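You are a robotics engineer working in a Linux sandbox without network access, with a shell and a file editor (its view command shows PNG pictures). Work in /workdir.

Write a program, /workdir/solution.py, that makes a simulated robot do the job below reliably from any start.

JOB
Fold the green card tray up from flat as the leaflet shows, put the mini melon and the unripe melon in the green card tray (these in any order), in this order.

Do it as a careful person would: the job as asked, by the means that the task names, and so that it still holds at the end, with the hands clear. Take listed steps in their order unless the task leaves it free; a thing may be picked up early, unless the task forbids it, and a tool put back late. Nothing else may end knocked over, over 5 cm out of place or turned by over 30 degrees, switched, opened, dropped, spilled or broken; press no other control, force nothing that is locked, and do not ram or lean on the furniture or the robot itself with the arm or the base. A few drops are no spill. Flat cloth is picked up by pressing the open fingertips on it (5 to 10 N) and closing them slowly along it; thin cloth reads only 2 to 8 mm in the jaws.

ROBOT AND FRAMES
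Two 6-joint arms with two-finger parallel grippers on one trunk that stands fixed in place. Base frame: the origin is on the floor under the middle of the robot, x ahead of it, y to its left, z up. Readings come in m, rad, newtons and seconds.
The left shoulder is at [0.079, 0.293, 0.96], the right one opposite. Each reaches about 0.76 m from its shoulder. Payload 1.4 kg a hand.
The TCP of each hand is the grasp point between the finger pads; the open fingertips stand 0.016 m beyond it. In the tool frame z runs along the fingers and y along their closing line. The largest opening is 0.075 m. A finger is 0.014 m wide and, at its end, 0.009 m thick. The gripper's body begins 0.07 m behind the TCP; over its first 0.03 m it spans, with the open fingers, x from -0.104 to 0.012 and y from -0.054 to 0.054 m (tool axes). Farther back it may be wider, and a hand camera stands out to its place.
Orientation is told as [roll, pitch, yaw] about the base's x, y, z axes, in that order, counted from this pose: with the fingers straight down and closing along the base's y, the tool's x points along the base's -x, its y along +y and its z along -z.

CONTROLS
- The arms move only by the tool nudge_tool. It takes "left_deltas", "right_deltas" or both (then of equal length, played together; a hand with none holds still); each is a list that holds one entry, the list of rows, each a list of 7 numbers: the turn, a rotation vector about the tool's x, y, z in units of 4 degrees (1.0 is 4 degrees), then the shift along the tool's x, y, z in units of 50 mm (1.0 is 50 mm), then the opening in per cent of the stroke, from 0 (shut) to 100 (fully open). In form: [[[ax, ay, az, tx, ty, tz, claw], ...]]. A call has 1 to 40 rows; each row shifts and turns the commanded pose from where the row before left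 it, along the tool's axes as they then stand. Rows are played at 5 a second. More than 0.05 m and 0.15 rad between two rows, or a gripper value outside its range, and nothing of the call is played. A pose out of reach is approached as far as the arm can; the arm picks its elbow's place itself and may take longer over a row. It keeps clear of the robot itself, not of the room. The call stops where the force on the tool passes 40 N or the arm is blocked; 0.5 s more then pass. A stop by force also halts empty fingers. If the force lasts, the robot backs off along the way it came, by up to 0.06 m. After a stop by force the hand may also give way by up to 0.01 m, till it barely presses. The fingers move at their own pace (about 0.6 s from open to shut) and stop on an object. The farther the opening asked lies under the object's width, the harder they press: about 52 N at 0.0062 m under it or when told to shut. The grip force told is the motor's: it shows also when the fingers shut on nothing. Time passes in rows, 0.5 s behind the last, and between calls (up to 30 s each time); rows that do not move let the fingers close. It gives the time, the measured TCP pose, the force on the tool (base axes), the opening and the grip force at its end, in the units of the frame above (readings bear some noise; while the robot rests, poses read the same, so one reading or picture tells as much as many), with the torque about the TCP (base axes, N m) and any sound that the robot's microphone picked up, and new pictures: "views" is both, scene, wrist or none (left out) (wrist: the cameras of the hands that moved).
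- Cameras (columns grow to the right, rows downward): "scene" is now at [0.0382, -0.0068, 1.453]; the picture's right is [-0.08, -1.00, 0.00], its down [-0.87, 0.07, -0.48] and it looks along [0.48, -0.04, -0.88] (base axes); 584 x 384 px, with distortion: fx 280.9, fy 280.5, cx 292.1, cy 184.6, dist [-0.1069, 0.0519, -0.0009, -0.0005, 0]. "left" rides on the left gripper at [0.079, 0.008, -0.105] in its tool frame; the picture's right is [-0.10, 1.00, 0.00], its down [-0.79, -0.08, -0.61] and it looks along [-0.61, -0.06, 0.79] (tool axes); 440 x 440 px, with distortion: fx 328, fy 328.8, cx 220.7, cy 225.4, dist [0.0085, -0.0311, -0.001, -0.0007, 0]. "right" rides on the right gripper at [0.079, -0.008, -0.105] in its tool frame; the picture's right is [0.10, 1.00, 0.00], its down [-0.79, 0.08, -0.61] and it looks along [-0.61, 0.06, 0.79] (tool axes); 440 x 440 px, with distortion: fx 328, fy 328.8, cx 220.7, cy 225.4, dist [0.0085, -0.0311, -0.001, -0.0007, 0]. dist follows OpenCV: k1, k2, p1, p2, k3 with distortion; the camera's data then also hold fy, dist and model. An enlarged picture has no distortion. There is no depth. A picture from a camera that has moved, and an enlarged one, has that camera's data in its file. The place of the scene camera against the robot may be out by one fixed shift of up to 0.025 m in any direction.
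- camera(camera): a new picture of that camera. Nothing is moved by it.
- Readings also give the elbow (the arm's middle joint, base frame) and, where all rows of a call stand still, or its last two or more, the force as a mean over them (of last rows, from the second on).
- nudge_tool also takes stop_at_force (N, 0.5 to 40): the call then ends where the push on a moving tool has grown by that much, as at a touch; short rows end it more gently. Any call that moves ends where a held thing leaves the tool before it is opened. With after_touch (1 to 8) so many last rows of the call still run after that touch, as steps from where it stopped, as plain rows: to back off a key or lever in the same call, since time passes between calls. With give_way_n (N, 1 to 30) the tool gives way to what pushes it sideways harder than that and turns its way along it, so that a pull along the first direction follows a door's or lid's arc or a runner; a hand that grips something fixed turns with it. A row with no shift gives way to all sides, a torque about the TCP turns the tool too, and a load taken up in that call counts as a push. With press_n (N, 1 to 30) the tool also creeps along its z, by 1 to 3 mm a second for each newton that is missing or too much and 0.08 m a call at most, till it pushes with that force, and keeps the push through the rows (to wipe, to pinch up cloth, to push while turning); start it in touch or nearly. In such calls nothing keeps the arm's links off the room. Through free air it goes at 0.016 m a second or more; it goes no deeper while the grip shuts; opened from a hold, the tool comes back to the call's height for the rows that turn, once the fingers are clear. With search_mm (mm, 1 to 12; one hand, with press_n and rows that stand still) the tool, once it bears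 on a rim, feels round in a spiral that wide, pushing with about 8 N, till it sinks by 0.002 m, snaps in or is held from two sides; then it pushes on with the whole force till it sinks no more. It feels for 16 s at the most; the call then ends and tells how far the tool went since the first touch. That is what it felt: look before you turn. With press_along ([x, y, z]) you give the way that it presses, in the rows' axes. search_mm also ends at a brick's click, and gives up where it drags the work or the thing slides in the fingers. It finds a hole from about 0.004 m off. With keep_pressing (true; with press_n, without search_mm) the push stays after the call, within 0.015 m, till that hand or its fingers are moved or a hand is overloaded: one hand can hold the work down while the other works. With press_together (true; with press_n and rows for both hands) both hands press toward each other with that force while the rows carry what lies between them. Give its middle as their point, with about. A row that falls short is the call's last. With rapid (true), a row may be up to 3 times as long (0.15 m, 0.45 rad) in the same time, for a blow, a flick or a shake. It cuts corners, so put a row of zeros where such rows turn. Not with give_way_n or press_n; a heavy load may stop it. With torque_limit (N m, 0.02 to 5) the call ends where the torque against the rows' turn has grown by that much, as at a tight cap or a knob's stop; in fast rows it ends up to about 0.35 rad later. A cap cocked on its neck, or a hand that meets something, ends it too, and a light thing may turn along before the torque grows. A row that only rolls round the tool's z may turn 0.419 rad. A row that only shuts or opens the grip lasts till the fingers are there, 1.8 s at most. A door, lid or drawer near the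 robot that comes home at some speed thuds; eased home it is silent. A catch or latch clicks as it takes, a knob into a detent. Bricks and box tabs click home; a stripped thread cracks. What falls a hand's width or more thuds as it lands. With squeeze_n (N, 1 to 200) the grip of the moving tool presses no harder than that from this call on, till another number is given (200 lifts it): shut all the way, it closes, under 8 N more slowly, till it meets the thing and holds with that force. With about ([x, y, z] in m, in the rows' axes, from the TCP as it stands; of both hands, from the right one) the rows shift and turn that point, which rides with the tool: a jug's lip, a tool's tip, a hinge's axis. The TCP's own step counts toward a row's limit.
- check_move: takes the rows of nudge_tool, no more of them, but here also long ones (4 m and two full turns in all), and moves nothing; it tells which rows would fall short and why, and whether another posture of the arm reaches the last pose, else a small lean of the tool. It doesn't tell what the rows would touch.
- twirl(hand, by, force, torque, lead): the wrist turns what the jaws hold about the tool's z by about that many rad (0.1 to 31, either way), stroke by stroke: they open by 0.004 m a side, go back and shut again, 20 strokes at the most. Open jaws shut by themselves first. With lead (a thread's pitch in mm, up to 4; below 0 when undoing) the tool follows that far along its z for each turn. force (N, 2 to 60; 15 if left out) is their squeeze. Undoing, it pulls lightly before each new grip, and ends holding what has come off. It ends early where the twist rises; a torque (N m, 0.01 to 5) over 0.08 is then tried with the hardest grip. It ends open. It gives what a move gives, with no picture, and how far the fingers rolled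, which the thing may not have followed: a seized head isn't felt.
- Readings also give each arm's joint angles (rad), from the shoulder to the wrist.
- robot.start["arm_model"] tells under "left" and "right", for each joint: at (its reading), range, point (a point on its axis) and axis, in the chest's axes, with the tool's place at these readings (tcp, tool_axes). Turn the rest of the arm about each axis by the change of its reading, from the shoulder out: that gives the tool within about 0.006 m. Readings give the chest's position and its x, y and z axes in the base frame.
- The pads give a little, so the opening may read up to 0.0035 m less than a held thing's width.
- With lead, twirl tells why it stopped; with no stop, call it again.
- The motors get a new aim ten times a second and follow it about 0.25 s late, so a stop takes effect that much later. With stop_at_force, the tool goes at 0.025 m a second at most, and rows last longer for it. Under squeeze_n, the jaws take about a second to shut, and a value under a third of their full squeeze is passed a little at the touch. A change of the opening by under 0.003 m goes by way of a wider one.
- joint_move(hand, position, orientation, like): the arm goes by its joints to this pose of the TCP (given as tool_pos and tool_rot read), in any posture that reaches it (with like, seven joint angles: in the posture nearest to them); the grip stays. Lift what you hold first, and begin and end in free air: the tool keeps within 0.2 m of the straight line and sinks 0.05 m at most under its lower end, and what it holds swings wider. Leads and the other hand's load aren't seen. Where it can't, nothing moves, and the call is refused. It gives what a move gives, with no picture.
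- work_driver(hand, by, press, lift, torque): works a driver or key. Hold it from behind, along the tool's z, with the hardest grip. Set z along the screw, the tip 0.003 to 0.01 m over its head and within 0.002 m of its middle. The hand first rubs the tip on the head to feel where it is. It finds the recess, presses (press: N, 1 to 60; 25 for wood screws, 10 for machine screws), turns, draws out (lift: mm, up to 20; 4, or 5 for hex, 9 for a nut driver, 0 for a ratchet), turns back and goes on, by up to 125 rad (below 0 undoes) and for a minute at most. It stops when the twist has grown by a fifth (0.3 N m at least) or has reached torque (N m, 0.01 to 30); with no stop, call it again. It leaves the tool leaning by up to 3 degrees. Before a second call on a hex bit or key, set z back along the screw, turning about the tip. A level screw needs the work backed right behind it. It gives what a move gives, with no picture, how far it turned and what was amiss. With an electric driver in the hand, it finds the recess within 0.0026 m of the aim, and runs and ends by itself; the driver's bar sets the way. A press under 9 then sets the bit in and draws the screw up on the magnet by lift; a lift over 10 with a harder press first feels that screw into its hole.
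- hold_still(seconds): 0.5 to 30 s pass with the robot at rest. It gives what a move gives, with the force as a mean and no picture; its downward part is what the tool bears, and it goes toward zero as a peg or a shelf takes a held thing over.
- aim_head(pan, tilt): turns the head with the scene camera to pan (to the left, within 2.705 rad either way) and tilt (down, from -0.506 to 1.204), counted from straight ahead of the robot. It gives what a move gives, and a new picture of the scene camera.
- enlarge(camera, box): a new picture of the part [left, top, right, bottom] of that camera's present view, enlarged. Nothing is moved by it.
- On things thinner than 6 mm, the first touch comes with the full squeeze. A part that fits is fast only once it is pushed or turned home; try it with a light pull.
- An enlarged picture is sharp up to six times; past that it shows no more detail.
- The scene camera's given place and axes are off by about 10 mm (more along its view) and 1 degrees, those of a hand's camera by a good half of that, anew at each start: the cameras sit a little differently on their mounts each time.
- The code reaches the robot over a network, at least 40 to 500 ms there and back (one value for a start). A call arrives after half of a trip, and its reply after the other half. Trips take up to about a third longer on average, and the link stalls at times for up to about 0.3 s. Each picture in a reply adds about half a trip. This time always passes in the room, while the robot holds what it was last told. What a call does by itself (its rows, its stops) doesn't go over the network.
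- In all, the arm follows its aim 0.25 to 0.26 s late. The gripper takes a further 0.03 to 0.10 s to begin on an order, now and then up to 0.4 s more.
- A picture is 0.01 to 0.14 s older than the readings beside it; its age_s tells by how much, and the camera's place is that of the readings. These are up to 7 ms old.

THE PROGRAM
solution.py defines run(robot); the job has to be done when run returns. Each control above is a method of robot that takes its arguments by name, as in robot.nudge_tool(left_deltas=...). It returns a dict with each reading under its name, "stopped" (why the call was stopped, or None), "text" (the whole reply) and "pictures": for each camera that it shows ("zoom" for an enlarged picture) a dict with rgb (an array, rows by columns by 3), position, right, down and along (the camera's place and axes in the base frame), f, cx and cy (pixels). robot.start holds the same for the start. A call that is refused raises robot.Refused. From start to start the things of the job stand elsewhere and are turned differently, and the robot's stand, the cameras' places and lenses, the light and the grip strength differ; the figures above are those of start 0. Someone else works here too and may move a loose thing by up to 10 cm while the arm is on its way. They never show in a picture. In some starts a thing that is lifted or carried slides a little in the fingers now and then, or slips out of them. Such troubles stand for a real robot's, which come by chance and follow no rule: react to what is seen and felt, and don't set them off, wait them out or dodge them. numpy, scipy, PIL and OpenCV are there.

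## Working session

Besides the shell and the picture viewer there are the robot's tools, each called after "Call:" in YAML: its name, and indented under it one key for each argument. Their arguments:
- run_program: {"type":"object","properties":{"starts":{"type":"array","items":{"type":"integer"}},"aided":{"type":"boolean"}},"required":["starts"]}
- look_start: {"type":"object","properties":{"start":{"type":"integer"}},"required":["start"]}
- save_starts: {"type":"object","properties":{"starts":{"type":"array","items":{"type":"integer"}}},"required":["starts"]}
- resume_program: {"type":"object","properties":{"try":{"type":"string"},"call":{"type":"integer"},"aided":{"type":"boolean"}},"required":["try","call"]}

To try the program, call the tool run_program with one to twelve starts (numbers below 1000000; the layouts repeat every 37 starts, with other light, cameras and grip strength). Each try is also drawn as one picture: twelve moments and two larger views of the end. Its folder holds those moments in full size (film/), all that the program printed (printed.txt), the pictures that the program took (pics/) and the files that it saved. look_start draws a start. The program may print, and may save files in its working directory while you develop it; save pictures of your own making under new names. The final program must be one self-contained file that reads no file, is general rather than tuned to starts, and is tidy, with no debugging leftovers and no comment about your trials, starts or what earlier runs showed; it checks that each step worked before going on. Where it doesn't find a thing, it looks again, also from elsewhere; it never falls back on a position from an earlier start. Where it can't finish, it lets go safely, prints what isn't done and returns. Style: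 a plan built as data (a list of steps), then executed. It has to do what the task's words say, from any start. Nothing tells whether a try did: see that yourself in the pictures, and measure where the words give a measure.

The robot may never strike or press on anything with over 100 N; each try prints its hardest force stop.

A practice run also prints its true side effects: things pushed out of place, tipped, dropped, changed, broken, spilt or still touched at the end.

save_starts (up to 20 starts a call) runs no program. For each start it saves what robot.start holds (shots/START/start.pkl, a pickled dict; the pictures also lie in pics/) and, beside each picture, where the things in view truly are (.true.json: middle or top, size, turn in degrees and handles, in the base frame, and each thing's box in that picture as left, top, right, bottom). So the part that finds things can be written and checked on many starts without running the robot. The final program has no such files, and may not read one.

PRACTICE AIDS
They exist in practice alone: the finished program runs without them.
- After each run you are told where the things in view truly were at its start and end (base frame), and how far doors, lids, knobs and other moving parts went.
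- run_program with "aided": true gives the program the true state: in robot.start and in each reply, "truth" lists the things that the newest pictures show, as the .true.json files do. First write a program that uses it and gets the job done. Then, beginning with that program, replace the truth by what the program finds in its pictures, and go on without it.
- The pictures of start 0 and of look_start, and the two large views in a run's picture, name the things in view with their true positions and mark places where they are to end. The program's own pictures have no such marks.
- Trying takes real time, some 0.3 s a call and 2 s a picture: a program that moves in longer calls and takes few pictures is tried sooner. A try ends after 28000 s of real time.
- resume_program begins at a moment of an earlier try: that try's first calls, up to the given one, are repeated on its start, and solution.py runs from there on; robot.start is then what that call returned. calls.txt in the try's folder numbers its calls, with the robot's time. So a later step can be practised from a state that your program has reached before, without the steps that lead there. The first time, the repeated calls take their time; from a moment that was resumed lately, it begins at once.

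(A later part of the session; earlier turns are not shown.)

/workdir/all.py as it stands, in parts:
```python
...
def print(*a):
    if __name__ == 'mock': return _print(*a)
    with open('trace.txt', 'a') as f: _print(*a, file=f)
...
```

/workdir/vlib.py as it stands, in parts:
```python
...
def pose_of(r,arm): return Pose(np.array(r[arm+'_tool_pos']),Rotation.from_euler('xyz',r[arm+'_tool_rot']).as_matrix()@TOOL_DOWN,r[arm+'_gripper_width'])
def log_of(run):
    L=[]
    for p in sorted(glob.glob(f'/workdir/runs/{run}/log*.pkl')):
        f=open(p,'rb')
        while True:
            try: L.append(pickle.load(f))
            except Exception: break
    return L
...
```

```bash
cd /workdir && cat tr.py; python3 tr.py 054 88
```

```text
"""tr.py RUN STARTS [from-regex [to-regex]] : one line per step"""
import sys,re
run=sys.argv[1]
for s in sys.argv[2].split(','):
    t=open(f'/workdir/runs/{run}_start{s}/trace.txt').read()
    t=re.sub(r'\[-1 E[^]]* O-?[01] I-?[012](\(t-?[01]\))?\](?= ?\[\+1 E[^]]* O\d\d)','',t); t=re.sub(r' O-?[01] I-?[012](\(t-?[012]\))?','',t)
    t=re.sub(r'\. +',' ',t); t=t.replace('.]',']'); t=re.sub(r'\[ +','[',t); t=re.sub(r'(w\d+) \(0\.[0-9,.-]*\)',r'\1',t); t=re.sub(r' +',' ',t)
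    if '-v' not in sys.argv: t=re.sub(r' ?s0\.[789]\d d\[[^]]*\]( off \d+mm)? ?',' ',t); t=re.sub(r' aim \w *\n','',t); t=re.sub(r' ?s(0\.\d\dW?) d\[[^]]*\]',r' s\1',t)
    t=re.sub(r'stopped in row (\d+) \((\w)\w+ hand\): the force on the tool passed its limit at (\d+) N[^\n]*',r'row\1 \2 \3N',t)
    t=re.sub(r'Trouble in trying to [^:]*:','!!',t); t=t.replace(' the ',' ').replace(' long wall',' W').replace('posture ','').replace('0.','.')
    steps=[re.sub(r'\n ?','; ',x.strip()) for x in t.split('== ')]
    a=[x for x in sys.argv[3:] if x!='-v']; on=not a
    print('---',s)
    for x in steps:
        if a and re.search(a[0],x): on=True
        if len(a)>1 and on and re.search(a[1],x): break
        if on: print(x[:900])
--- 88
survey (.309,.244,-55) W0,-1 share .91 8mm scene [-1 -6 1 -4 -14 11] mounts {'l': [3.0, -.0, -4.0], 'r': [-.0, -.0, -4.0]}; melons m [.729 -.001 .773] off [10 6 1] -4 u [.767 .095 .771] off [-2 16 -1] -3; leaflet [.501 .302] 44 [-.033 .006]
#23 33s lift far W; hold [43 -27] l at [52 129 -5] z(-.00,.10) x-180; at edge -4 dz -2 True l [52 142 -2] F[-0 8 7] w.2; lifted l [52 118 39] F[1 11 -1] w.2 (.303,.242,-56) W0,39 ; SEE l (.308,.244,-55) W0,15 [-1 E1,-2]
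#46 drag to (.368,.124,-55) W; SEE l (.352,.152,-56) W-1,14 [+1 E-1,-2] s.87W off 7mm
#63 drag to (.382,.122,-56) W; SEE l (.380,.131,-55) W0,14 [+1 E-1,-2] s.89W off 8mm
#76 220s lift near W; hold [87 26] r at [75 -134 -1] z(-.13,-.10) x179; at edge 4 dz -3 True r [78 -140 1] F[1 -11 -0] w.0; lifted r [78 -119 47] F[1 -12 2] w.0 (.375,.126,-56) W49,15 ; SEE r (.378,.129,-56) W21,14 [-1 E1,-2] [+1 E-1,-2]
#100 264s fold near W; hold [2 24] r at [64 -132 7] z(-.19,.23) x-177; pushed r [67 -58 52] F[-1 -8 2] w.0 (.375,.126,-56) W114,15 ; pushed -1 r [63 -34 24] F[5 -7 22] w.0 (.375,.126,-56) W151,15 [+1 E-36,0]; SEE r (.380,.129,-55) W88,14 [-1 E-12,-2] [+1 E-15,-1 O1 I-3(t-0)] E---12 E+-+4
#129 drag to (.350,.129,-75) W; aim l E---12; SEE l (.351,.131,-73) W90,14 [-1 E-12,-1] [+1 E-19,-1 O1 I-3(t-0)] s.87W off 8mm E---12
#147 372s fold far W; aim r E---12; aim l E---12; hold [84 -27] l at [38 128 -1] z(.37,-.09) x-92; pushed l [37 50 42] F[-0 7 1] w.0 (.345,.128,-73) W90,115 [+1 E-18,-1]; pushed -1 l [45 46 18] F[-3 7 15] w.0 (.344,.128,-73) W90,133 [+1 E-18,-1]; SEE l (.347,.133,-72) W88,80 [-1 E-12,-2] [+1 E-19,3 O1 I-4(t-0)] E---12
#178 462s crease far W again; aim l E---12; hold [84 -27] l at [37 79 44] z(.36,-.22) x-95; pushed l [35 34 38] F[-2 7 7] w.2 (.343,.130,-73) W90,133 [+1 E-18,0]; pushed -4 l [34 30 33] F[-9 13 27] w.2 (.343,.130,-73) W90,136 [-1 E0,-2] [+1 E-18,-2]; SEE l (.348,.135,-72) W88,100 [-1 E-12,8] [+1 E-20,7 O2 I-4(t-0)] s.67W off 9mm W+-9 E---12 E-++9 E+++4; SEE l (.346,.135,-72) W91,79 [-1 E-12,-1] [+1 E-20,7 O2 I-4(t-0)] E---12 E+++5
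#202 535s crease far W again; aim r E---12 E+++4; aim l E---12; hold [44 -28] l at [-32 77 45] z(.19,-.23) x-93; pushed l [-29 58 29] F[0 11 2] w.2 (.341,.131,-72) W90,108 [+1 E-18,1]; STOP #219 row3 r 40N; !! left hand was stopped: row3 r 40N; SEE l (.325,.134,-64) W89,84 [-1 E-12,1] [+1 E-19,0 O1 I-4(t-0)] E---12
#230 drag to (.415,.104,-74) W; aim l E---12; SEE l (.414,.103,-73) W89,82 [-1 E-12,0] [+1 E-18,2 O2 I-3(t-0)] s.90W off 10mm E--+11
#243 645s turn in near ear of left end; aim r E--+11; aim l E--+10; hold [40 -4] l at [-163 -85 29] z(.32,-.00) x-17; pushed l [-83 -55 47] F[0 2 -0] w.2 (.409,.097,-74) W81,80 [-1 E156,-1] [+1 E-18,1]; SEE l (.414,.104,-73) W81,82 [-1 E95,-1] [+1 E-18,2 O1 I-3(t-0)]
#264 692s turn in far ear of left end; hold [39 -3] l at [-165 71 29] z(.00,.00) x-15; pushed l [-82 55 49] F[-3 -3 1] w.3 (.409,.097,-74) W81,74 [-1 E93,161] [+1 E-18,0]; SEE l (.414,.103,-73) W81,75 [-1 E93,97] [+1 E-19,2 O1 I-3(t-0)]
#287 747s turn in near ear of right end; hold [0 2] r at [165 -96 29] z(-.17,-.00) x-164; pushed r [86 -65 48] F[2 3 -0] w.0 (.409,.098,-74) W78,73 [-1 E93,96] [+1 E162,0]; SEE r (.412,.103,-73) W77,75 [-1 E94,99] [+1 E98,1 O0 I-3(t-0)]
#311 drag to (.352,.133,-83) W; SEE l (.362,.131,-82) W83,75 [-1 E94,98] [+1 E99,1 O1 I-3(t-0)] s.77W off 10mm
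#327 837s turn in far ear of right end; hold [-39 2] r at [169 74 29] z(-.32,-.00) x-147; pushed r [86 60 53] F[3 -4 1] w.0 (.355,.127,-83) W85,67 [-1 E93,96] [+1 E96,156]; SEE r (.358,.132,-82) W85,69 [-1 E95,98] [+1 E98,93] ; SEE l (.359,.131,-82) W88,69 [-1 E83,98] [+1 E96,95] E---10
#354 892s straighten far W; aim l E---10; aim r E---10; hold [2 0] r at [96 91 45] z(-.37,.16) x-93; pushed r [96 78 50] F[4 -0 0] w.0 (.356,.127,-83) W85,86 [-1 E93,96] [+1 E96,93]; SEE r (.358,.132,-82) W89,82 [-1 E83,98] [+1 E96,92 O0 I-3(t-0)] W-+4 E---10
#373 926s straighten far W; aim r W-+4 E---10; hold [2 -0] r at [95 76 48] z(-.19,.16) x-121; pushed r [96 79 49] F[-1 9 -1] w.2 (.356,.127,-83) W85,86 [-1 E93,96] [+1 E96,93]; SEE r (.359,.131,-82) W89,82 [-1 E83,98] [+1 E96,93 O0 I-3(t-0)] W-+4 E---10
#384 942s lift flap of right end; aim r W-+4 E---10; hold [-0 0] r at [254 -3 -1] z(.10,.00) x-90; at edge 3 dz -7 False r [260 -3 -8] F[8 -4 1] w.0; lifted r [219 -5 84] F[2 0 -0] w.0 (.356,.126,-83) W85,81 [+1 E96,93 O33 I23(t12)]; SEE r (.357,.130,-82) W89,83 [-1 E83,97] [+1 E96,95 O9 I-2(t-0)] W-+4 E---10
#402 967s raise outer wall of right end; aim r W-+4 E---10; hold [0 -0] r at [254 -5 1] z(-.20,-.00) x-149; pushed r [106 -4 103] F[4 -5 3] w.0 (.356,.126,-83) W85,81 [+1 E96,93 O91 I25(t13)]; SEE r (.359,.130,-82) W88,82 [+1 E96,93 O51 I2(t1)] E---10
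#420 1007s roll inner wall of right end over; aim l E---10; aim r E---10; hold [-80 2] r at [205 -3 83] z(.00,.00) x-90; pushed r [106 -3 26] F[-0 -0 4] w31.4 (.356,.126,-83) W86,86 [+1 E90,91 O90 I149(t98)]; pinched r [115 -4 26] F[-4 4 3] w8.1 O9.1 I18.0(t67); pressed r [118 -4 24] F[1 -2 13] w8.9 O89.9 I18.0(t71); HEARD click, click; pressed r [118 -5 22] F[-0 4 19] w9.4 O89.7 I18.3(t80); aim r E---9 E+-+6 E+++4; pressed rim r [121 -6 59] F[1 1 27] w.0 O9.0 I179.3(t80); SEE l (.365,.128,-85) W89,85 [+1 E96,94 O92 I180(t80)] E--+6 E+-+6 E+++4
#462 1088s lift flap of left end; aim r E--+6 E+-+6 E+++4 O++4; aim l E--+6 E+-+6 E+++4 O++4; hold [2 -0] l at [-248 -1 -4] z(-.10,.13) x-91; at edge 4 dz -3 True l [-253 -0 -1] F[-6 -0 5] w.0; lifted l [-216 0 87] F[-4 2 0] w.0 (.361,.125,-85) W86,84 [-1 E92,95 O30 I27(t14)] [+1 E90,90 O90 I179(t80)]; SEE l (.364,.131,-85) W89,86 [-1 E98,97 O8 I-3(t-1)] [+1 E96,94 O93 I180(t80)] E--+6 E+-+6 E+++4 O++4
#485 1127s raise outer wall of left end; aim r E--+5 E+-+6 E+++4; aim l E--+5 E+-+6 E+++4 O++4; hold [81 -2] l at [-246 0 -4] z(.08,.20) x-1; pushed l [-95 -0 101] F[-3 -1 3] w.0 (.361,.125,-85) W86,84 [-1 E93,95 O90 I36(t25)] [+1 E90,90 O90 I179(t80)]; SEE l (.366,.130,-84) W86,86 [-1 E94,96 O52 I12(t11)] [+1 E96,94 O93 I180(t80)] E+-+6 E+++4 O++4
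#510 1180s roll inner wall of left end over; aim l E+-+6 E+++4 O++4; hold [80 -4] l at [-191 -1 89] z(.00,.00) x-90; pushed l [-106 -2 24] F[1 -0 4] w31.4 (.361,.125,-85) W87,86 [-1 E90,90 O90 I150(t99)] [+1 E90,90 O90 I179(t80)]; pinched l [-112 -1 25] F[5 1 2] w8.1 O89.9 I18.1(t70); HEARD click, click; pressed l [-112 -2 22] F[1 1 21] w9.0 O89.7 I18.3(t81); aim l E-++7 E+-+6 E+++4 O++4; pressed rim l [-121 -8 61] F[0 1 29] w.1 O9.4 I179.3(t89); aim l E-++7 E+-+6 E+++4 O++4
#540 1238s pick up mini melon; melons u [.767 .095 .771] off [-2 16 -1] -3; melons m [.73 .001 .769] off [11 8 -3] 1 u [.772 .09 .773] off [3 11 1] -1; grasp r 8/8 tilt 60 slope 39 cam -.6 skew 13; close [7 1 5] off [18 10 2] -7; grasp r 8/8 tilt 61 slope 32 cam -.7 skew 21; stage 1 lag [1 -0 1] now [4 -2 1] r [155 298 69] F[2 -7 2] w74.5; close [2 -4 -0] off [19 6 2] -5; grasp r 8/8 tilt 61 slope 32 cam -.7 skew 19; stage 2 lag [-1 0 -3] now [-3 -2 -1] r [156 321 50] F[4 -10 3] w74.5; close [-3 6 2] off [16 11 4] 34; grasp r 8/8 tilt 60 slope 25 cam -.8 skew 4; stage 3 lag [-1 -3 -2] now [4 -0 -2] r [156 343 42] F[-2 7 0] w74.4; gripped r [160 342 40] F[-3 8 0] w56.2; risen r [161 340 105] F[-1 -0 -3] w56.2
#558 1277s lay mini melon in tray; aim r E-++7 E+-+6 E+++4 O++5; laid -4 r [48 3 26] F[1 -2 9] w54.3; aim r E-++7 E+-+6 E+++4 O++5; melons u [.772 .098 .771] off [-1 15 -1] 0; melons m [.379 .065 .778] off [3 5 8] -1 u [.775 .094 .774] off [2 11 2] 0
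#585 1320s roll unripe melon nearer; melons u [.772 .098 .771] off [-1 15 -1] -1; roll l 0/23 tilt 65 slope 60 cam .2 skew 29; close [9 -11 3] off [9 4 2] 2; rolled l [89 383 59] F[-1 -3 4] w.0; melons u [.758 .061 .771] off [-5 18 -1] 4
#593 1346s roll unripe melon nearer; melons u [.758 .061 .771] off [-5 18 -1] 1; roll l 0/33 tilt 65 slope 65 cam .0 skew 25; close [16 -21 2] off [11 -4 1] 1; roll l 0/27 tilt 72 slope 72 cam .1 skew 17; rolled l [150 386 55] F[1 3 4] w.1; melons; melons m [.379 .065 .777] off [3 5 7] -1 u [.761 .026 .77 ] off [9 8 -2] 0
#608 1386s pick up unripe melon; melons; melons m [.379 .066 .778] off [3 6 8] -1 u [.757 .028 .773] off [5 10 1] 1; !! no hand can reach unripe melon; aim l E-++7 E+-+6 E+++4 O++4
#621 1403s pick up unripe melon; melons; melons m [.379 .066 .777] off [3 6 7] -0 u [.759 .028 .772] off [7 10 -0] -0; !! no hand can reach unripe melon; aim l E-++7 E+-+6 E+++4 O++4
#635 1422s pick up unripe melon; melons; melons m [.378 .066 .778] off [2 6 8] -0 u [.758 .027 .772] off [6 9 -0] 1; !! no hand can reach unripe melon; aim l E-++7 E+-+6 E+++4 O++4
#649 1440s pick up unripe melon; melons; melons m [.379 .065 .778] off [3 5 8] -0 u [.759 .028 .771] off [7 10 -1] -0; !! no hand can reach unripe melon; aim l E-++7 E+-+6 E+++4 O++4
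#663 1459s pick up unripe melon; melons; melons m [.379 .068 .778] off [3 8 8] 0 u [.759 .028 .771] off [7 10 -1] 1; !! no hand can reach unripe melon; aim l E-++7 E+-+6 E+++4 O++4
#677 1478s pick up unripe melon; melons; melons m [.378 .066 .778] off [2 6 8] 0 u [.759 .027 .772] off [7 9 -0] 1; !! no hand can reach unripe melon; aim l E-++7 E+-+6 E+++4 O++4; Stopped: could not pick up unripe melon Not done: put melons in tray.
```

```bash
cd /workdir && python3 tr.py 054 72 'pick up|roll (mini|unripe)' ; ls runs/054_start88 runs/054_start88/film | head -40; sed -n 256,300p src/e_see.py
```

```text
--- 72
#529 1096s pick up mini melon; melons m [.657 -.23 .771] off [10 9 -1] 1 u [.755 -.247 .771] off [11 11 -1] -0; grasp r 5/0 tilt 25 slope 17 cam -.3 skew 2; close [3 -7 6] off [14 2 5] 3; grasp r 5/0 tilt 25 slope 17 cam -.3 skew 4; stage 1 lag [2 1 2] now [2 4 2] r [322 202 91] F[-2 -9 -0] w72.8; close [3 -0 -1] off [17 2 4] 2; grasp r 5/0 tilt 25 slope 17 cam -.3 skew 4; stage 2 lag [-2 1 -2] now [2 1 -1] r [316 214 62] F[-0 -7 -0] w72.8; close [3 2 -3] off [20 4 1] 3; grasp r 5/0 tilt 25 slope 21 cam -.2 skew 7; stage 3 lag [-3 -1 -2] now [-0 -1 1] r [311 225 35] F[0 -5 1] w72.8; gripped r [312 221 31] F[1 6 1] w53.4; risen r [312 224 111] F[-2 -9 -0] w53.4
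#540 1142s lay mini melon in tray; aim r s.38W off 12mm E+-+6 E+++5; !! tray is not seen clearly; aim l W++4 E+-+6 E+++5
#550 1150s lay mini melon in tray; aim r E+-+6 E+++5; laid -10 r [35 -1 13] F[-1 1 11] w53.4; aim r W++5 E+-+6 E+++5; melons m [.388 -.042 .772] off [6 1 2] 4 u [.755 -.247 .772] off [11 11 -0] -0
#570 1179s roll unripe melon nearer; melons m [.388 -.042 .772] off [6 1 2] 3 u [.755 -.247 .771] off [11 11 -1] -0; roll r 0/27 tilt 64 slope 63 cam .1 skew 2; close [6 -16 2] off [17 -5 2] 4; roll r 0/26 tilt 64 slope 63 cam .1 skew 5; rolled r [341 247 93] F[0 1 4] w.2; melons m [.388 -.042 .772] off [6 1 2] 4 u [.721 -.242 .771] off [11 10 -1] 1
#578 1199s pick up unripe melon; melons m [.388 -.041 .771] off [6 2 1] 2 u [.721 -.242 .771] off [11 10 -1] 2; grasp r 10/0 tilt 30 slope 29 cam .1 skew 4; close [2 -13 5] off [13 -3 4] 2; grasp r 10/0 tilt 30 slope 29 cam .1 skew 5; stage 1 lag [4 1 -1] now [-1 -4 -1] r [347 240 95] F[-2 -9 0] w75.1; close [2 -0 -1] off [15 -3 3] 1; grasp r 10/0 tilt 30 slope 29 cam .1 skew 5; stage 2 lag [-1 1 -2] now [-1 -0 -0] r [349 251 70] F[-2 -9 0] w75.1; close [2 4 -1] off [16 1 3] 3; grasp r 10/0 tilt 30 slope 29 cam .1 skew 6; stage 3 lag [-1 -0 -2] now [-4 -18 18] r [351 274 69] F[3 -7 21] w74.5; !! fingers did not get round unripe melon; aim l E+-+6 E+++5
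#595 1246s pick up unripe melon; melons m [.388 -.041 .771] off [6 2 1] 3 u [.721 -.242 .771] off [11 10 -1] 1; grasp r 10/0 tilt 30 slope 29 cam .1 skew 4; close [2 -12 5] off [13 -2 4] 2; grasp r 10/0 tilt 30 slope 29 cam .1 skew 5; stage 1 lag [3 -0 -1] now [-1 -4 0] r [344 242 96] F[-2 -8 0] w74.9; close [1 1 -1] off [14 -1 4] 2; grasp r 10/0 tilt 30 slope 29 cam .1 skew 5; stage 2 lag [-1 -1 -3] now [0 3 0] r [344 251 69] F[-2 -10 1] w74.9; close [2 2 -2] off [16 1 2] 2; grasp r 10/0 tilt 30 slope 29 cam .1 skew 5; stage 3 lag [2 -1 -2] now [-6 -29 25] r [352 282 80] F[7 -10 32] w74.3; !! fingers did not get round unripe melon; aim l E+-+6 E+++5
#612 1288s pick up unripe melon; melons m [.388 -.042 .771] off [6 1 1] 4 u [.723 -.241 .771] off [11 10 -1] 2; grasp r 5/0 tilt 38 slope 32 cam .3 skew 3; close [0 -13 6] off [11 -3 6] 1; grasp r 10/0 tilt 30 slope 29 cam .1 skew 3; stage 1 lag [1 1 1] now [-3 -3 2] r [343 238 99] F[-2 -9 1] w74.9; close [3 4 -3] off [14 1 3] 2; grasp r 10/0 tilt 30 slope 29 cam .1 skew 4; stage 2 lag [-1 -1 -3] now [1 0 0] r [344 255 69] F[-2 -7 1] w74.9; close [4 -0 -1] off [18 1 2] 2; grasp r 10/0 tilt 30 slope 29 cam .1 skew 4; stage 3 lag [-0 0 -3] now [-7 -30 25] r [351 287 82] F[5 -9 32] w74.4; STOP #621 row1 r 44N; !! right hand was stopped: row1 r 44N; STOP #624 row3 r 40N; aim l s.80W off 11mm E+-+6 E+++5
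#631 1336s pick up unripe melon; melons m [.388 -.041 .771] off [6 2 1] 3 u [.719 -.239 .771] off [10 10 -1] 1; grasp r 10/0 tilt 30 slope 29 cam .1 skew 1; close [3 -12 5] off [13 -3 4] -1; grasp r 10/0 tilt 30 slope 29 cam .1 skew 1; stage 1 lag [-0 1 -1] now [-1 -1 -1] r [340 240 94] F[-2 -9 -0] w74.8; close [1 4 -1] off [14 1 3] 0; grasp r 10/0 tilt 30 slope 29 cam .1 skew 2; stage 2 lag [-1 0 -1] now [1 -1 2] r [342 252 72] F[-3 -8 0] w74.8; close [3 1 -2] off [17 2 1] 1; grasp r 10/0 tilt 30 slope 29 cam .1 skew 2; stage 3 lag [-1 1 -4] now [-4 -18 17] r [346 277 67] F[4 -7 22] w74.7; !! fingers did not get round unripe melon; aim l E+-+6 E+++5
#648 1383s pick up unripe melon; melons m [.388 -.041 .772] off [6 2 2] 4 u [.719 -.239 .771] off [10 10 -1] 1; grasp r 10/0 tilt 30 slope 29 cam .1 skew 1; close [3 -11 5] off [13 -1 4] -1; grasp r 10/0 tilt 30 slope 29 cam .1 skew 1; stage 1 lag [-1 -0 -2] now [0 2 -1] r [339 237 92] F[-2 -7 0] w74.7; close [1 0 -2] off [14 -1 2] -0; grasp r 10/0 tilt 30 slope 29 cam .1 skew 1; stage 2 lag [0 -0 -0] now [1 -3 -0] r [344 254 70] F[-2 -8 0] w74.7; close [4 1 -1] off [18 -0 2] 1; grasp r 10/0 tilt 30 slope 29 cam .1 skew 2; stage 3 lag [-2 1 -1] now [-4 -14 14] r [346 276 63] F[2 -7 18] w74.7; !! fingers did not get round unripe melon; aim l E+-+6 E+++5
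#665 1420s pick up unripe melon; melons m [.389 -.042 .772] off [7 1 2] 5 u [.719 -.239 .771] off [10 10 -1] 1; grasp r 10/0 tilt 30 slope 29 cam .1 skew 1; close [2 -12 5] off [13 -2 5] -1; grasp r 10/0 tilt 30 slope 29 cam .1 skew 1; stage 1 lag [1 -2 0] now [2 -2 1] r [342 239 96] F[-2 -5 0] w75.1; close [2 2 -2] off [14 0 2] 1; grasp r 10/0 tilt 30 slope 29 cam .1 skew 2; stage 2 lag [-0 -0 -1] now [-1 -1 1] r [341 254 70] F[-2 -7 0] w75.1; close [1 1 0] off [15 1 3] -0; grasp r 10/0 tilt 30 slope 29 cam .1 skew 1; stage 3 lag [-1 -1 -3] now [-2 -14 12] r [346 275 63] F[2 -7 17] w74.8; !! fingers did not get round unripe melon; aim l E+-+6 E+++5; Stopped: could not pick up unripe melon Not done: put melons in tray.
runs/054_start88:
calls.txt
film
film.png
log00.pkl
log01.pkl
log02.pkl
pics
printed.txt
solution.py
trace.txt

runs/054_start88/film:
00_0s.png
01_66s.png
02_177s.png
03_260s.png
04_410s.png
05_638s.png
06_838s.png
07_1097s.png
08_1309s.png
09_1347s.png
10_1424s.png
11_1501s.png


def first_error(tray, view, spread):
    """The level shift and turn of a view's camera that bring the tray roughly to where the picture shows it."""
    shown = locate_tray(tray, [view], spread)
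    spin = UP * (tray.yaw - shown.yaw)
    return np.array([*tray.at(0, 0) + turn(spin) @ (view.pivot - shown.at(0, 0)) - view.pivot, *spin])


def scan_creases(tray, creases, views):
    """The angles of a crease, or of a flap's two, that the views bear out best by borders and by green area;
    where they tell nothing, the angles stay."""
    kind, end = creases[0][:2]
    panels = {"wall": [creases[0], ("ear", -1, end), ("ear", 1, end)], "ear": creases}.get(kind, [("outer", end), ("strip", end), ("inner", end)])
    others, hidden = [name for name in MODEL.names if name not in panels], [("ear", end, side) for side in SIDES if kind == "outer"]
    gains = [view.card_map() * (1 - view.outline(tray, others)) / np.float32(AREA_OF_A_POINT * view.project(tray.at(0, 0, WALL))[1] ** 2) for view in views]
    now = np.array([tray.angles[crease] for crease in creases])

    def merit(angles):
        folded = tray.folded(dict(zip(creases, angles)))
        borne, due = agreement(folded, views, panels + hidden, 0.003)
        area = sum(np.vdot(gain, view.outline(folded, panels)) for gain, view in zip(gains, views))
        return borne - 0.4 * due + area - 3 * np.abs(angles - now).mean()

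    options = np.radians([*product(*(np.arange(*CREASE_RANGES[crease[0]]) for crease in creases)), *[(90, 180)] * (kind == "outer")])
    return tray.folded(dict(zip(creases, max([now, *options], key=merit))))


@dataclass
class Sighting:
    """The tray, the views as they were fitted to it, and for each the length of border that it bears out and that it should."""
    tray: Tray
    views: list
    borne: np.ndarray
    due: np.ndarray

    @property
    def share(self):
        return self.borne.sum() / max(self.due.sum(), 40)

    @property
    def merit(self):
        return (self.borne - 0.4 * self.due).sum()

    @property
```

```bash
cd /workdir; cat sh.py
```

```text
"""sh.py RUN_startN cols scale n1 n2 ... | a-b : montage of logged pictures"""
from vlib import *
run=sys.argv[1]; S=shots_of(run); ns=[]
for a in sys.argv[4:]:
    if '-' in a: lo,hi=map(int,a.split('-')); ns+=[n for n in S if lo<=n<=hi]
    else: ns.append(int(a))
ims=[]
for n in ns:
    im=decode(S[n][1])['rgb'][...,::-1]; s=float(sys.argv[3])*440/max(im.shape[:2])
    im=cv2.resize(im,None,fx=s,fy=s,interpolation=cv2.INTER_AREA).copy(); cv2.putText(im,f'{n} {S[n][0]}',(4,16),0,.5,(255,255,255),1); ims.append(im)
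montage(ims,int(sys.argv[2])); print(ns)
```

```bash
cd /workdir && python3 sh.py 054_start72 4 0.9 570-594
```

```text
[570, 571, 573, 578, 579, 581, 583, 585, 593, 594]
```

View /workdir/v/a.png

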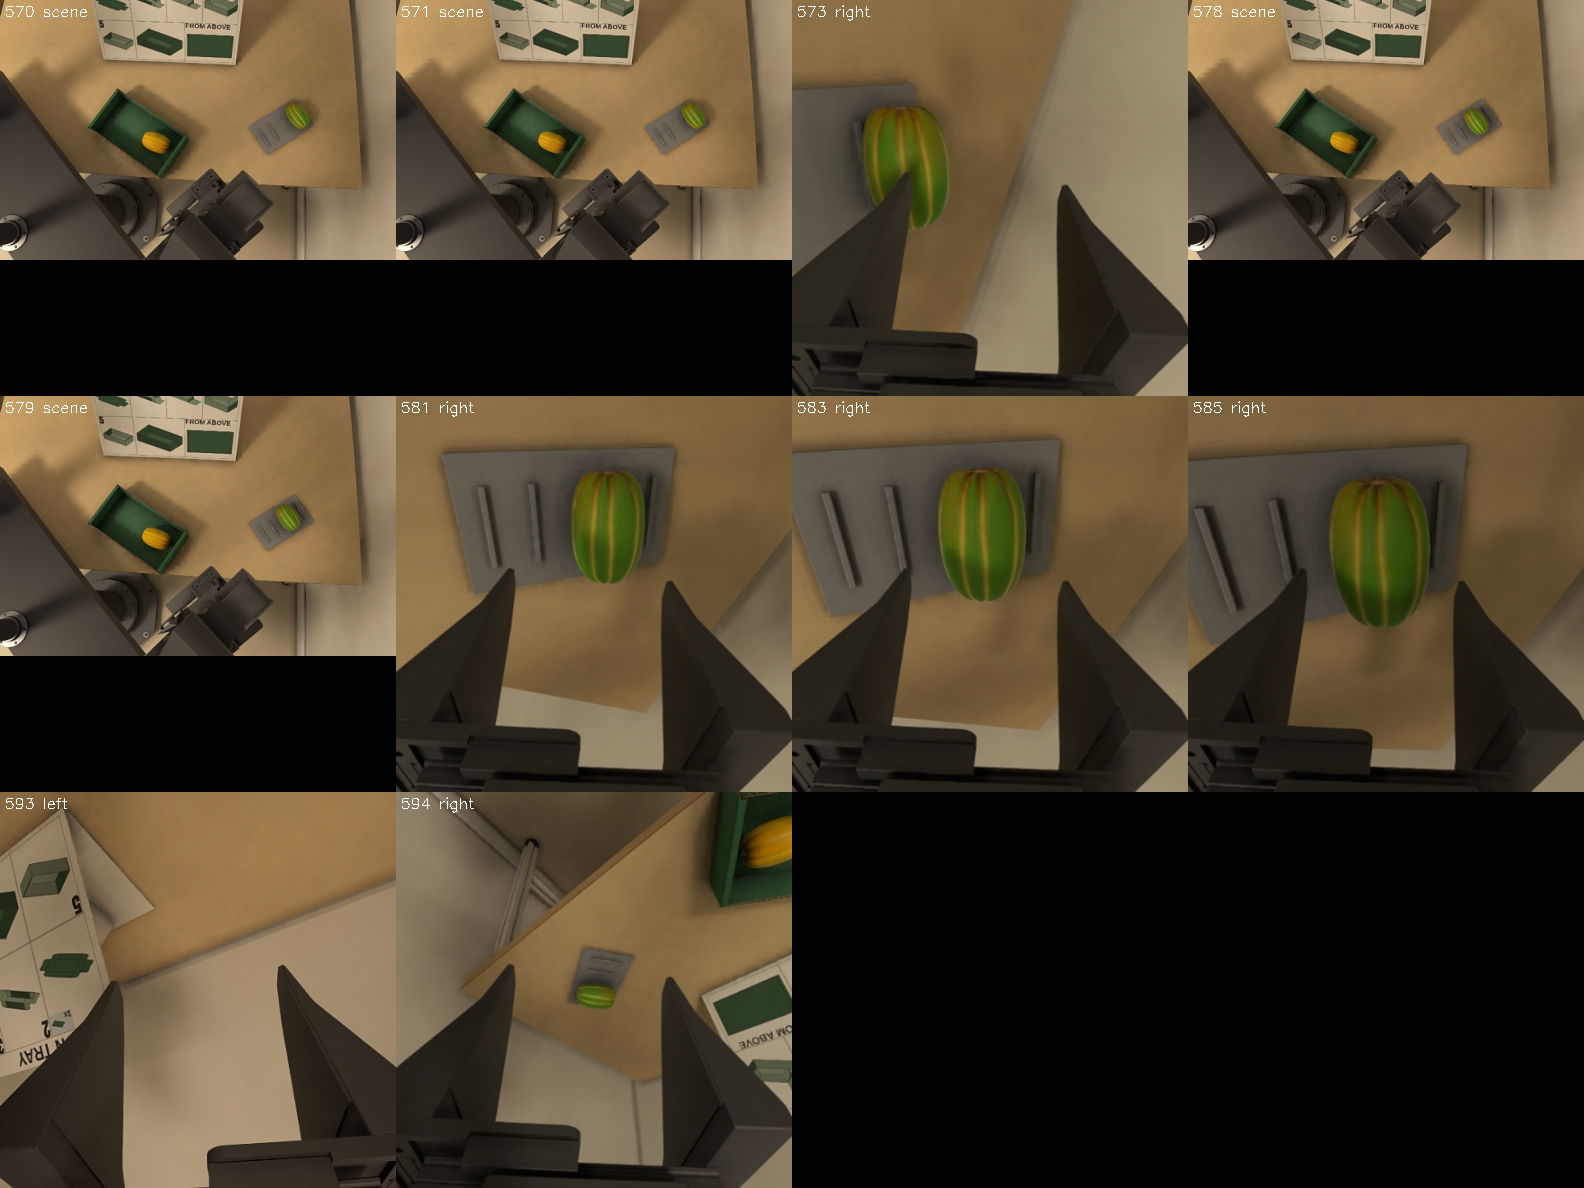

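```bash
cd /workdir && cat t11.py; cat vlib.py; python3 t11.py 054_start72 584 588; python3 t11.py 054_start72 601 604
```

```text
from vlib import *
run,a,b=sys.argv[1],int(sys.argv[2]),int(sys.argv[3])
for it in log_of(run):
    if it[0]=='call' and a<=it[1]<=b and not it[5]:
        k,r=it[3],it[4]; arm=next((n[:-7] for n in k if n.endswith('_deltas')),k.get('hand','left'))
        rows=np.array(k.get(arm+'_deltas',[[[0]*7]])[0])
        print(it[1],it[2][:5],arm[0],len(rows),f"len {length(rows[:,3:6]).sum()*50:.0f}",{n:v for n,v in k.items() if n in('press_n','squeeze_n')},f"{r['clock']:.1f}",*[f"{x[0]} {(pose_of(r,x).tip*1e3).round()} F{np.round(r[x+'_wrist_force'])} w{r[x+'_gripper_width']*1e3:.1f} g{r[x+'_finger_force']:.0f}" for x in ARMS],r['heard'])
import sys, glob, json, pickle, time, types
src=''.join(open(f).read() for f in sorted(glob.glob('/workdir/src/*.py')))+open('/workdir/dev.py').read()
G={'__name__':'mock'}; sys.modules['mock']=types.ModuleType('mock'); exec(compile(src,'all.py','exec'),G); open('/workdir/all.py','w').write(src)
globals().update({k:v for k,v in G.items() if not k.startswith('__') and k!='print'})
def load(path):
    j=json.load(open(path[:-4]+'.json')); j['rgb']=cv2.imread(path)[...,::-1].copy(); return j
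def things(n): return {t['name'].replace('green card tray ',''):t for c in('scene','left','right') for t in json.load(open(f'/workdir/shots/{n}/pics/000_{c}.true.json'))['things']}
def start(n): return pickle.load(open(f'/workdir/shots/{n}/start.pkl','rb'))
def picture_of(view):
    g=view.ratios[...,2]; r=g-view.ratios[...,0]; b=r-view.ratios[...,1]
    return np.clip(np.exp(np.dstack([b,g,r]))-6,0,255).astype('u1')
def overlay(view,tray,scale=1,text=''):
    im=cv2.resize(picture_of(view),None,fx=scale,fy=scale)
    ch,px,nr,sc=MODEL.borders(tray,view); off,hid=border_offsets(view,px,nr,sc,.006)
    for p,o,h in zip(px,off,hid):
        c=(0,255,255) if abs(o)<.0015 else (255,128,0) if h else (0,0,255)
        cv2.circle(im,tuple((((p+.5)*scale-.5)*8).astype(int)),10,c,-1,cv2.LINE_AA,3)
    cv2.putText(im,text,(4,16),0,.5,(255,255,255),1); return im
def montage(ims,cols,out='/workdir/v/a.png'):
    H=max(i.shape[0] for i in ims); W=max(i.shape[1] for i in ims); ims=[np.pad(i,((0,H-i.shape[0]),(0,W-i.shape[1]),(0,0))) for i in ims]
    ims+=[ims[0]*0]*(-len(ims)%cols); cv2.imwrite(out,np.vstack([np.hstack(ims[i:i+cols]) for i in range(0,len(ims),cols)]))
def pose_of(r,arm): return Pose(np.array(r[arm+'_tool_pos']),Rotation.from_euler('xyz',r[arm+'_tool_rot']).as_matrix()@TOOL_DOWN,r[arm+'_gripper_width'])
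def log_of(run):
    L=[]
    for p in sorted(glob.glob(f'/workdir/runs/{run}/log*.pkl')):
        f=open(p,'rb')
        while True:
            try: L.append(pickle.load(f))
            except Exception: break
    return L
def decode(p): return {**p,'rgb':cv2.imdecode(np.frombuffer(p['rgb'],'u1'),1)}
def shots_of(run,L=None):
    """call number -> (camera, picture, reply)"""
    return {it[1]:(it[3]['camera'],it[5],it[4]) for it in L or log_of(run) if it[0]=='call' and it[5]}
def show(run,ns,cols=4,scale=1):
    S=shots_of(run); ims=[]
    for n in ns:
        im=cv2.resize(decode(S[n][1])['rgb'][...,::-1],None,fx=scale,fy=scale,interpolation=cv2.INTER_AREA).copy(); cv2.putText(im,f'{n} {S[n][0]}',(4,16),0,.5,(255,255,255),1); ims.append(im)
    return ims
def balls_of(r): return np.vstack([arm_balls(a,np.delete(r[a+'_joint angles'],2),r[a+'_gripper_width']) for a in ARMS])
def scene_view(n):
    st=start(n); T=things(n); true=tray_from_truth(T); pic=st['pictures']['scene']; v=View.of(pic,colour_cast(pic),np.full(6,.02)).with_robot(balls_of(st))
    _,e=refine(true,np.full(13,1e-5),[v],[first_error(true,v,(.06,.06,.1))],[.03,.02,.012,.008,.005,.003]); return v.moved(e[0])
584 nudge r 4 len 30 {} 1228.4 l [ 319.  412. 1067.] F[ 0.  0. -0.] w74.9 g0 r [ 708. -256.  810.] F[-9. -0.  0.] w75.1 g0 
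586 nudge r 4 len 31 {} 1235.4 l [ 319.  412. 1067.] F[ 0.  1. -2.] w74.9 g0 r [ 731. -252.  809.] F[-5. -5. 21.] w74.5 g0 
587 nudge r 6 len 56 {} 1237.3 l [ 319.  412. 1067.] F[-0. -0.  0.] w74.9 g0 r [ 693. -252.  830.] F[ 7. -0. -1.] w74.9 g0 
588 nudge l 2 len 0 {} 1238.5 l [ 319.  412. 1067.] F[ 1. -1.  1.] w74.9 g0 r [ 693. -252.  829.] F[ 7. -1.  0.] w74.9 g0 
601 nudge r 4 len 31 {} 1271.3 l [ 319.  412. 1067.] F[-0.  0.  0.] w74.9 g0 r [ 704. -254.  809.] F[-10.  -1.   1.] w74.9 g0 
603 nudge r 4 len 33 {} 1278.5 l [ 319.  412. 1067.] F[ 1. -0.  0.] w74.9 g0 r [ 737. -253.  820.] F[-8. -9. 32.] w74.3 g0 
604 nudge r 6 len 58 {} 1280.4 l [ 319.  412. 1067.] F[-0.  0. -0.] w74.9 g0 r [ 692. -253.  828.] F[ 7. -0.  0.] w74.9 g0 
```

```bash
cd /workdir && cat > t35.py <<'E'
from vlib import *
run=sys.argv[1]; arm=sys.argv[2]; ns=list(map(int,sys.argv[3:]))
for it in log_of(run):
    if it[0]=='call' and it[1] in ns:
        r=it[4]; p=pose_of(r,arm); q=np.delete(r[arm+'_joint angles'],2)
        F=np.array(r[arm+'_wrist_force']); T=np.array(r[arm+'_ft_torque'])
        print(it[1],it[2],'q',q.round(3),'p',(p.p*1e3).round(),'F',F.round(1),'T',T.round(2),'elbow',r[arm+'_elbow'])
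        print('   z',p.R[:,2],'y',p.R[:,1],'Ftool',F@p.R,'Ttool',T@p.R)
E
python3 t35.py 054_start72 right 582 584 586 601 603 652 654 656; cat t29.py
```

```text
582 nudge_tool q [-0.012  1.058  0.913  0.635  1.531  1.77 ] p [ 688. -258.  849.] F [-9.3 -0.4  0. ] T [-0.02 -0.06  0.01] elbow [0.3117, -0.301, 1.0922]
   z [ 0.509  0.033 -0.86 ] y [ 0.845 -0.207  0.492] Ftool [-1.898 -7.778 -4.748] Ttool [-0.061  0.    -0.021]
584 nudge_tool q [-0.009  1.152  0.831  0.623  1.531  1.773] p [ 700. -256.  824.] F [-9.  -0.3  0.3] T [ 0.01 -0.03  0.03] elbow [0.3207, -0.3018, 1.0679]
   z [ 0.511  0.034 -0.859] y [ 0.844 -0.208  0.494] Ftool [-1.71  -7.386 -4.868] Ttool [-0.024  0.03  -0.022]
586 nudge_tool q [-0.007  1.278  0.611  0.675  1.518  1.775] p [ 722. -253.  823.] F [-5.4 -4.8 21.2] T [-0.07  1.32  0.29] elbow [0.332, -0.3006, 1.0351]
   z [ 0.546  0.049 -0.836] y [ 0.824 -0.207  0.527] Ftool [ -2.236   7.707 -20.91 ] Ttool [ 1.324 -0.179 -0.217]
601 nudge_tool q [-0.005  1.138  0.859  0.613  1.532  1.77 ] p [ 696. -254.  823.] F [-10.1  -0.7   0.8] T [-0.02 -0.05  0.04] elbow [0.3197, -0.2978, 1.0702]
   z [ 0.506  0.036 -0.862] y [ 0.848 -0.202  0.49 ] Ftool [-2.156 -8.033 -5.828] Ttool [-0.047  0.013 -0.046]
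603 nudge_tool q [-0.014  1.299  0.539  0.703  1.496  1.772] p [ 728. -254.  834.] F [-7.8 -9.1 31.7] T [-0.14  2.03  0.56] elbow [0.3336, -0.3031, 1.0292]
   z [ 0.564  0.068 -0.823] y [ 0.814 -0.21   0.541] Ftool [ -4.414  12.718 -31.101] Ttool [ 2.058 -0.237 -0.401]
652 nudge_tool q [-0.005  1.033  0.969  0.614  1.531  1.768] p [ 682. -253.  846.] F [-6.8  0.   0.5] T [0.02 0.01 0.03] elbow [0.3052, -0.3038, 1.097]
   z [ 0.503  0.037 -0.864] y [ 0.85  -0.201  0.486] Ftool [-0.989 -5.539 -3.851] Ttool [ 0.017  0.03  -0.015]
654 nudge_tool q [-0.005  1.166  0.803  0.646  1.531  1.768] p [ 700. -254.  823.] F [-8.6 -0.1  0.3] T [ 0.02 -0.03  0.02] elbow [0.3241, -0.3026, 1.065]
   z [ 0.505  0.038 -0.862] y [ 0.849 -0.201  0.488] Ftool [-1.392 -7.137 -4.603] Ttool [-0.024  0.033 -0.008]
656 nudge_tool q [-0.003  1.285  0.614  0.672  1.515  1.775] p [ 720. -250.  817.] F [-6.1 -4.  17.6] T [-0.09  0.98  0.26] elbow [0.332, -0.3038, 1.0336]
   z [ 0.538  0.054 -0.841] y [ 0.831 -0.204  0.518] Ftool [ -2.071   4.869 -18.302] Ttool [ 0.985 -0.14  -0.215]
from vlib import *
L=log_of(sys.argv[1]); C={it[1]:it for it in L if it[0]=='call'}
n=int(sys.argv[2]); it=C[n]; arm='right' if 'right_deltas' in it[3] else 'left'; P=pose_of(C[n-1][4],arm)
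print(it[4]['stopped']); print('q',np.round(C[n-1][4][arm+'_joint angles'],2),np.round(it[4][arm+'_joint angles'],2), 'z',P.R[:,2].round(2),'x',P.R[:,0].round(2))
for i,row in enumerate(it[3][arm+'_deltas'][0]):
    row=np.array(row); P=Pose(P.p+P.R@row[3:6]*.05,P.R@turn(row[:3]*np.radians(4))); q=joints_for(arm,P); b=arm_balls(arm,q,0.); low=b[:,2]-b[:,3]-TABLE
    print(i+1,((P.tip-[0,0,TABLE])*1e3).round(),q.round(2),'body low',round(low[FINGERS_END:].min()*1e3),low[FINGERS_END:].argmin()+FINGERS_END,'fin',round(low[:FINGERS_END].min()*1e3),low[:FINGERS_END].argmin())
```

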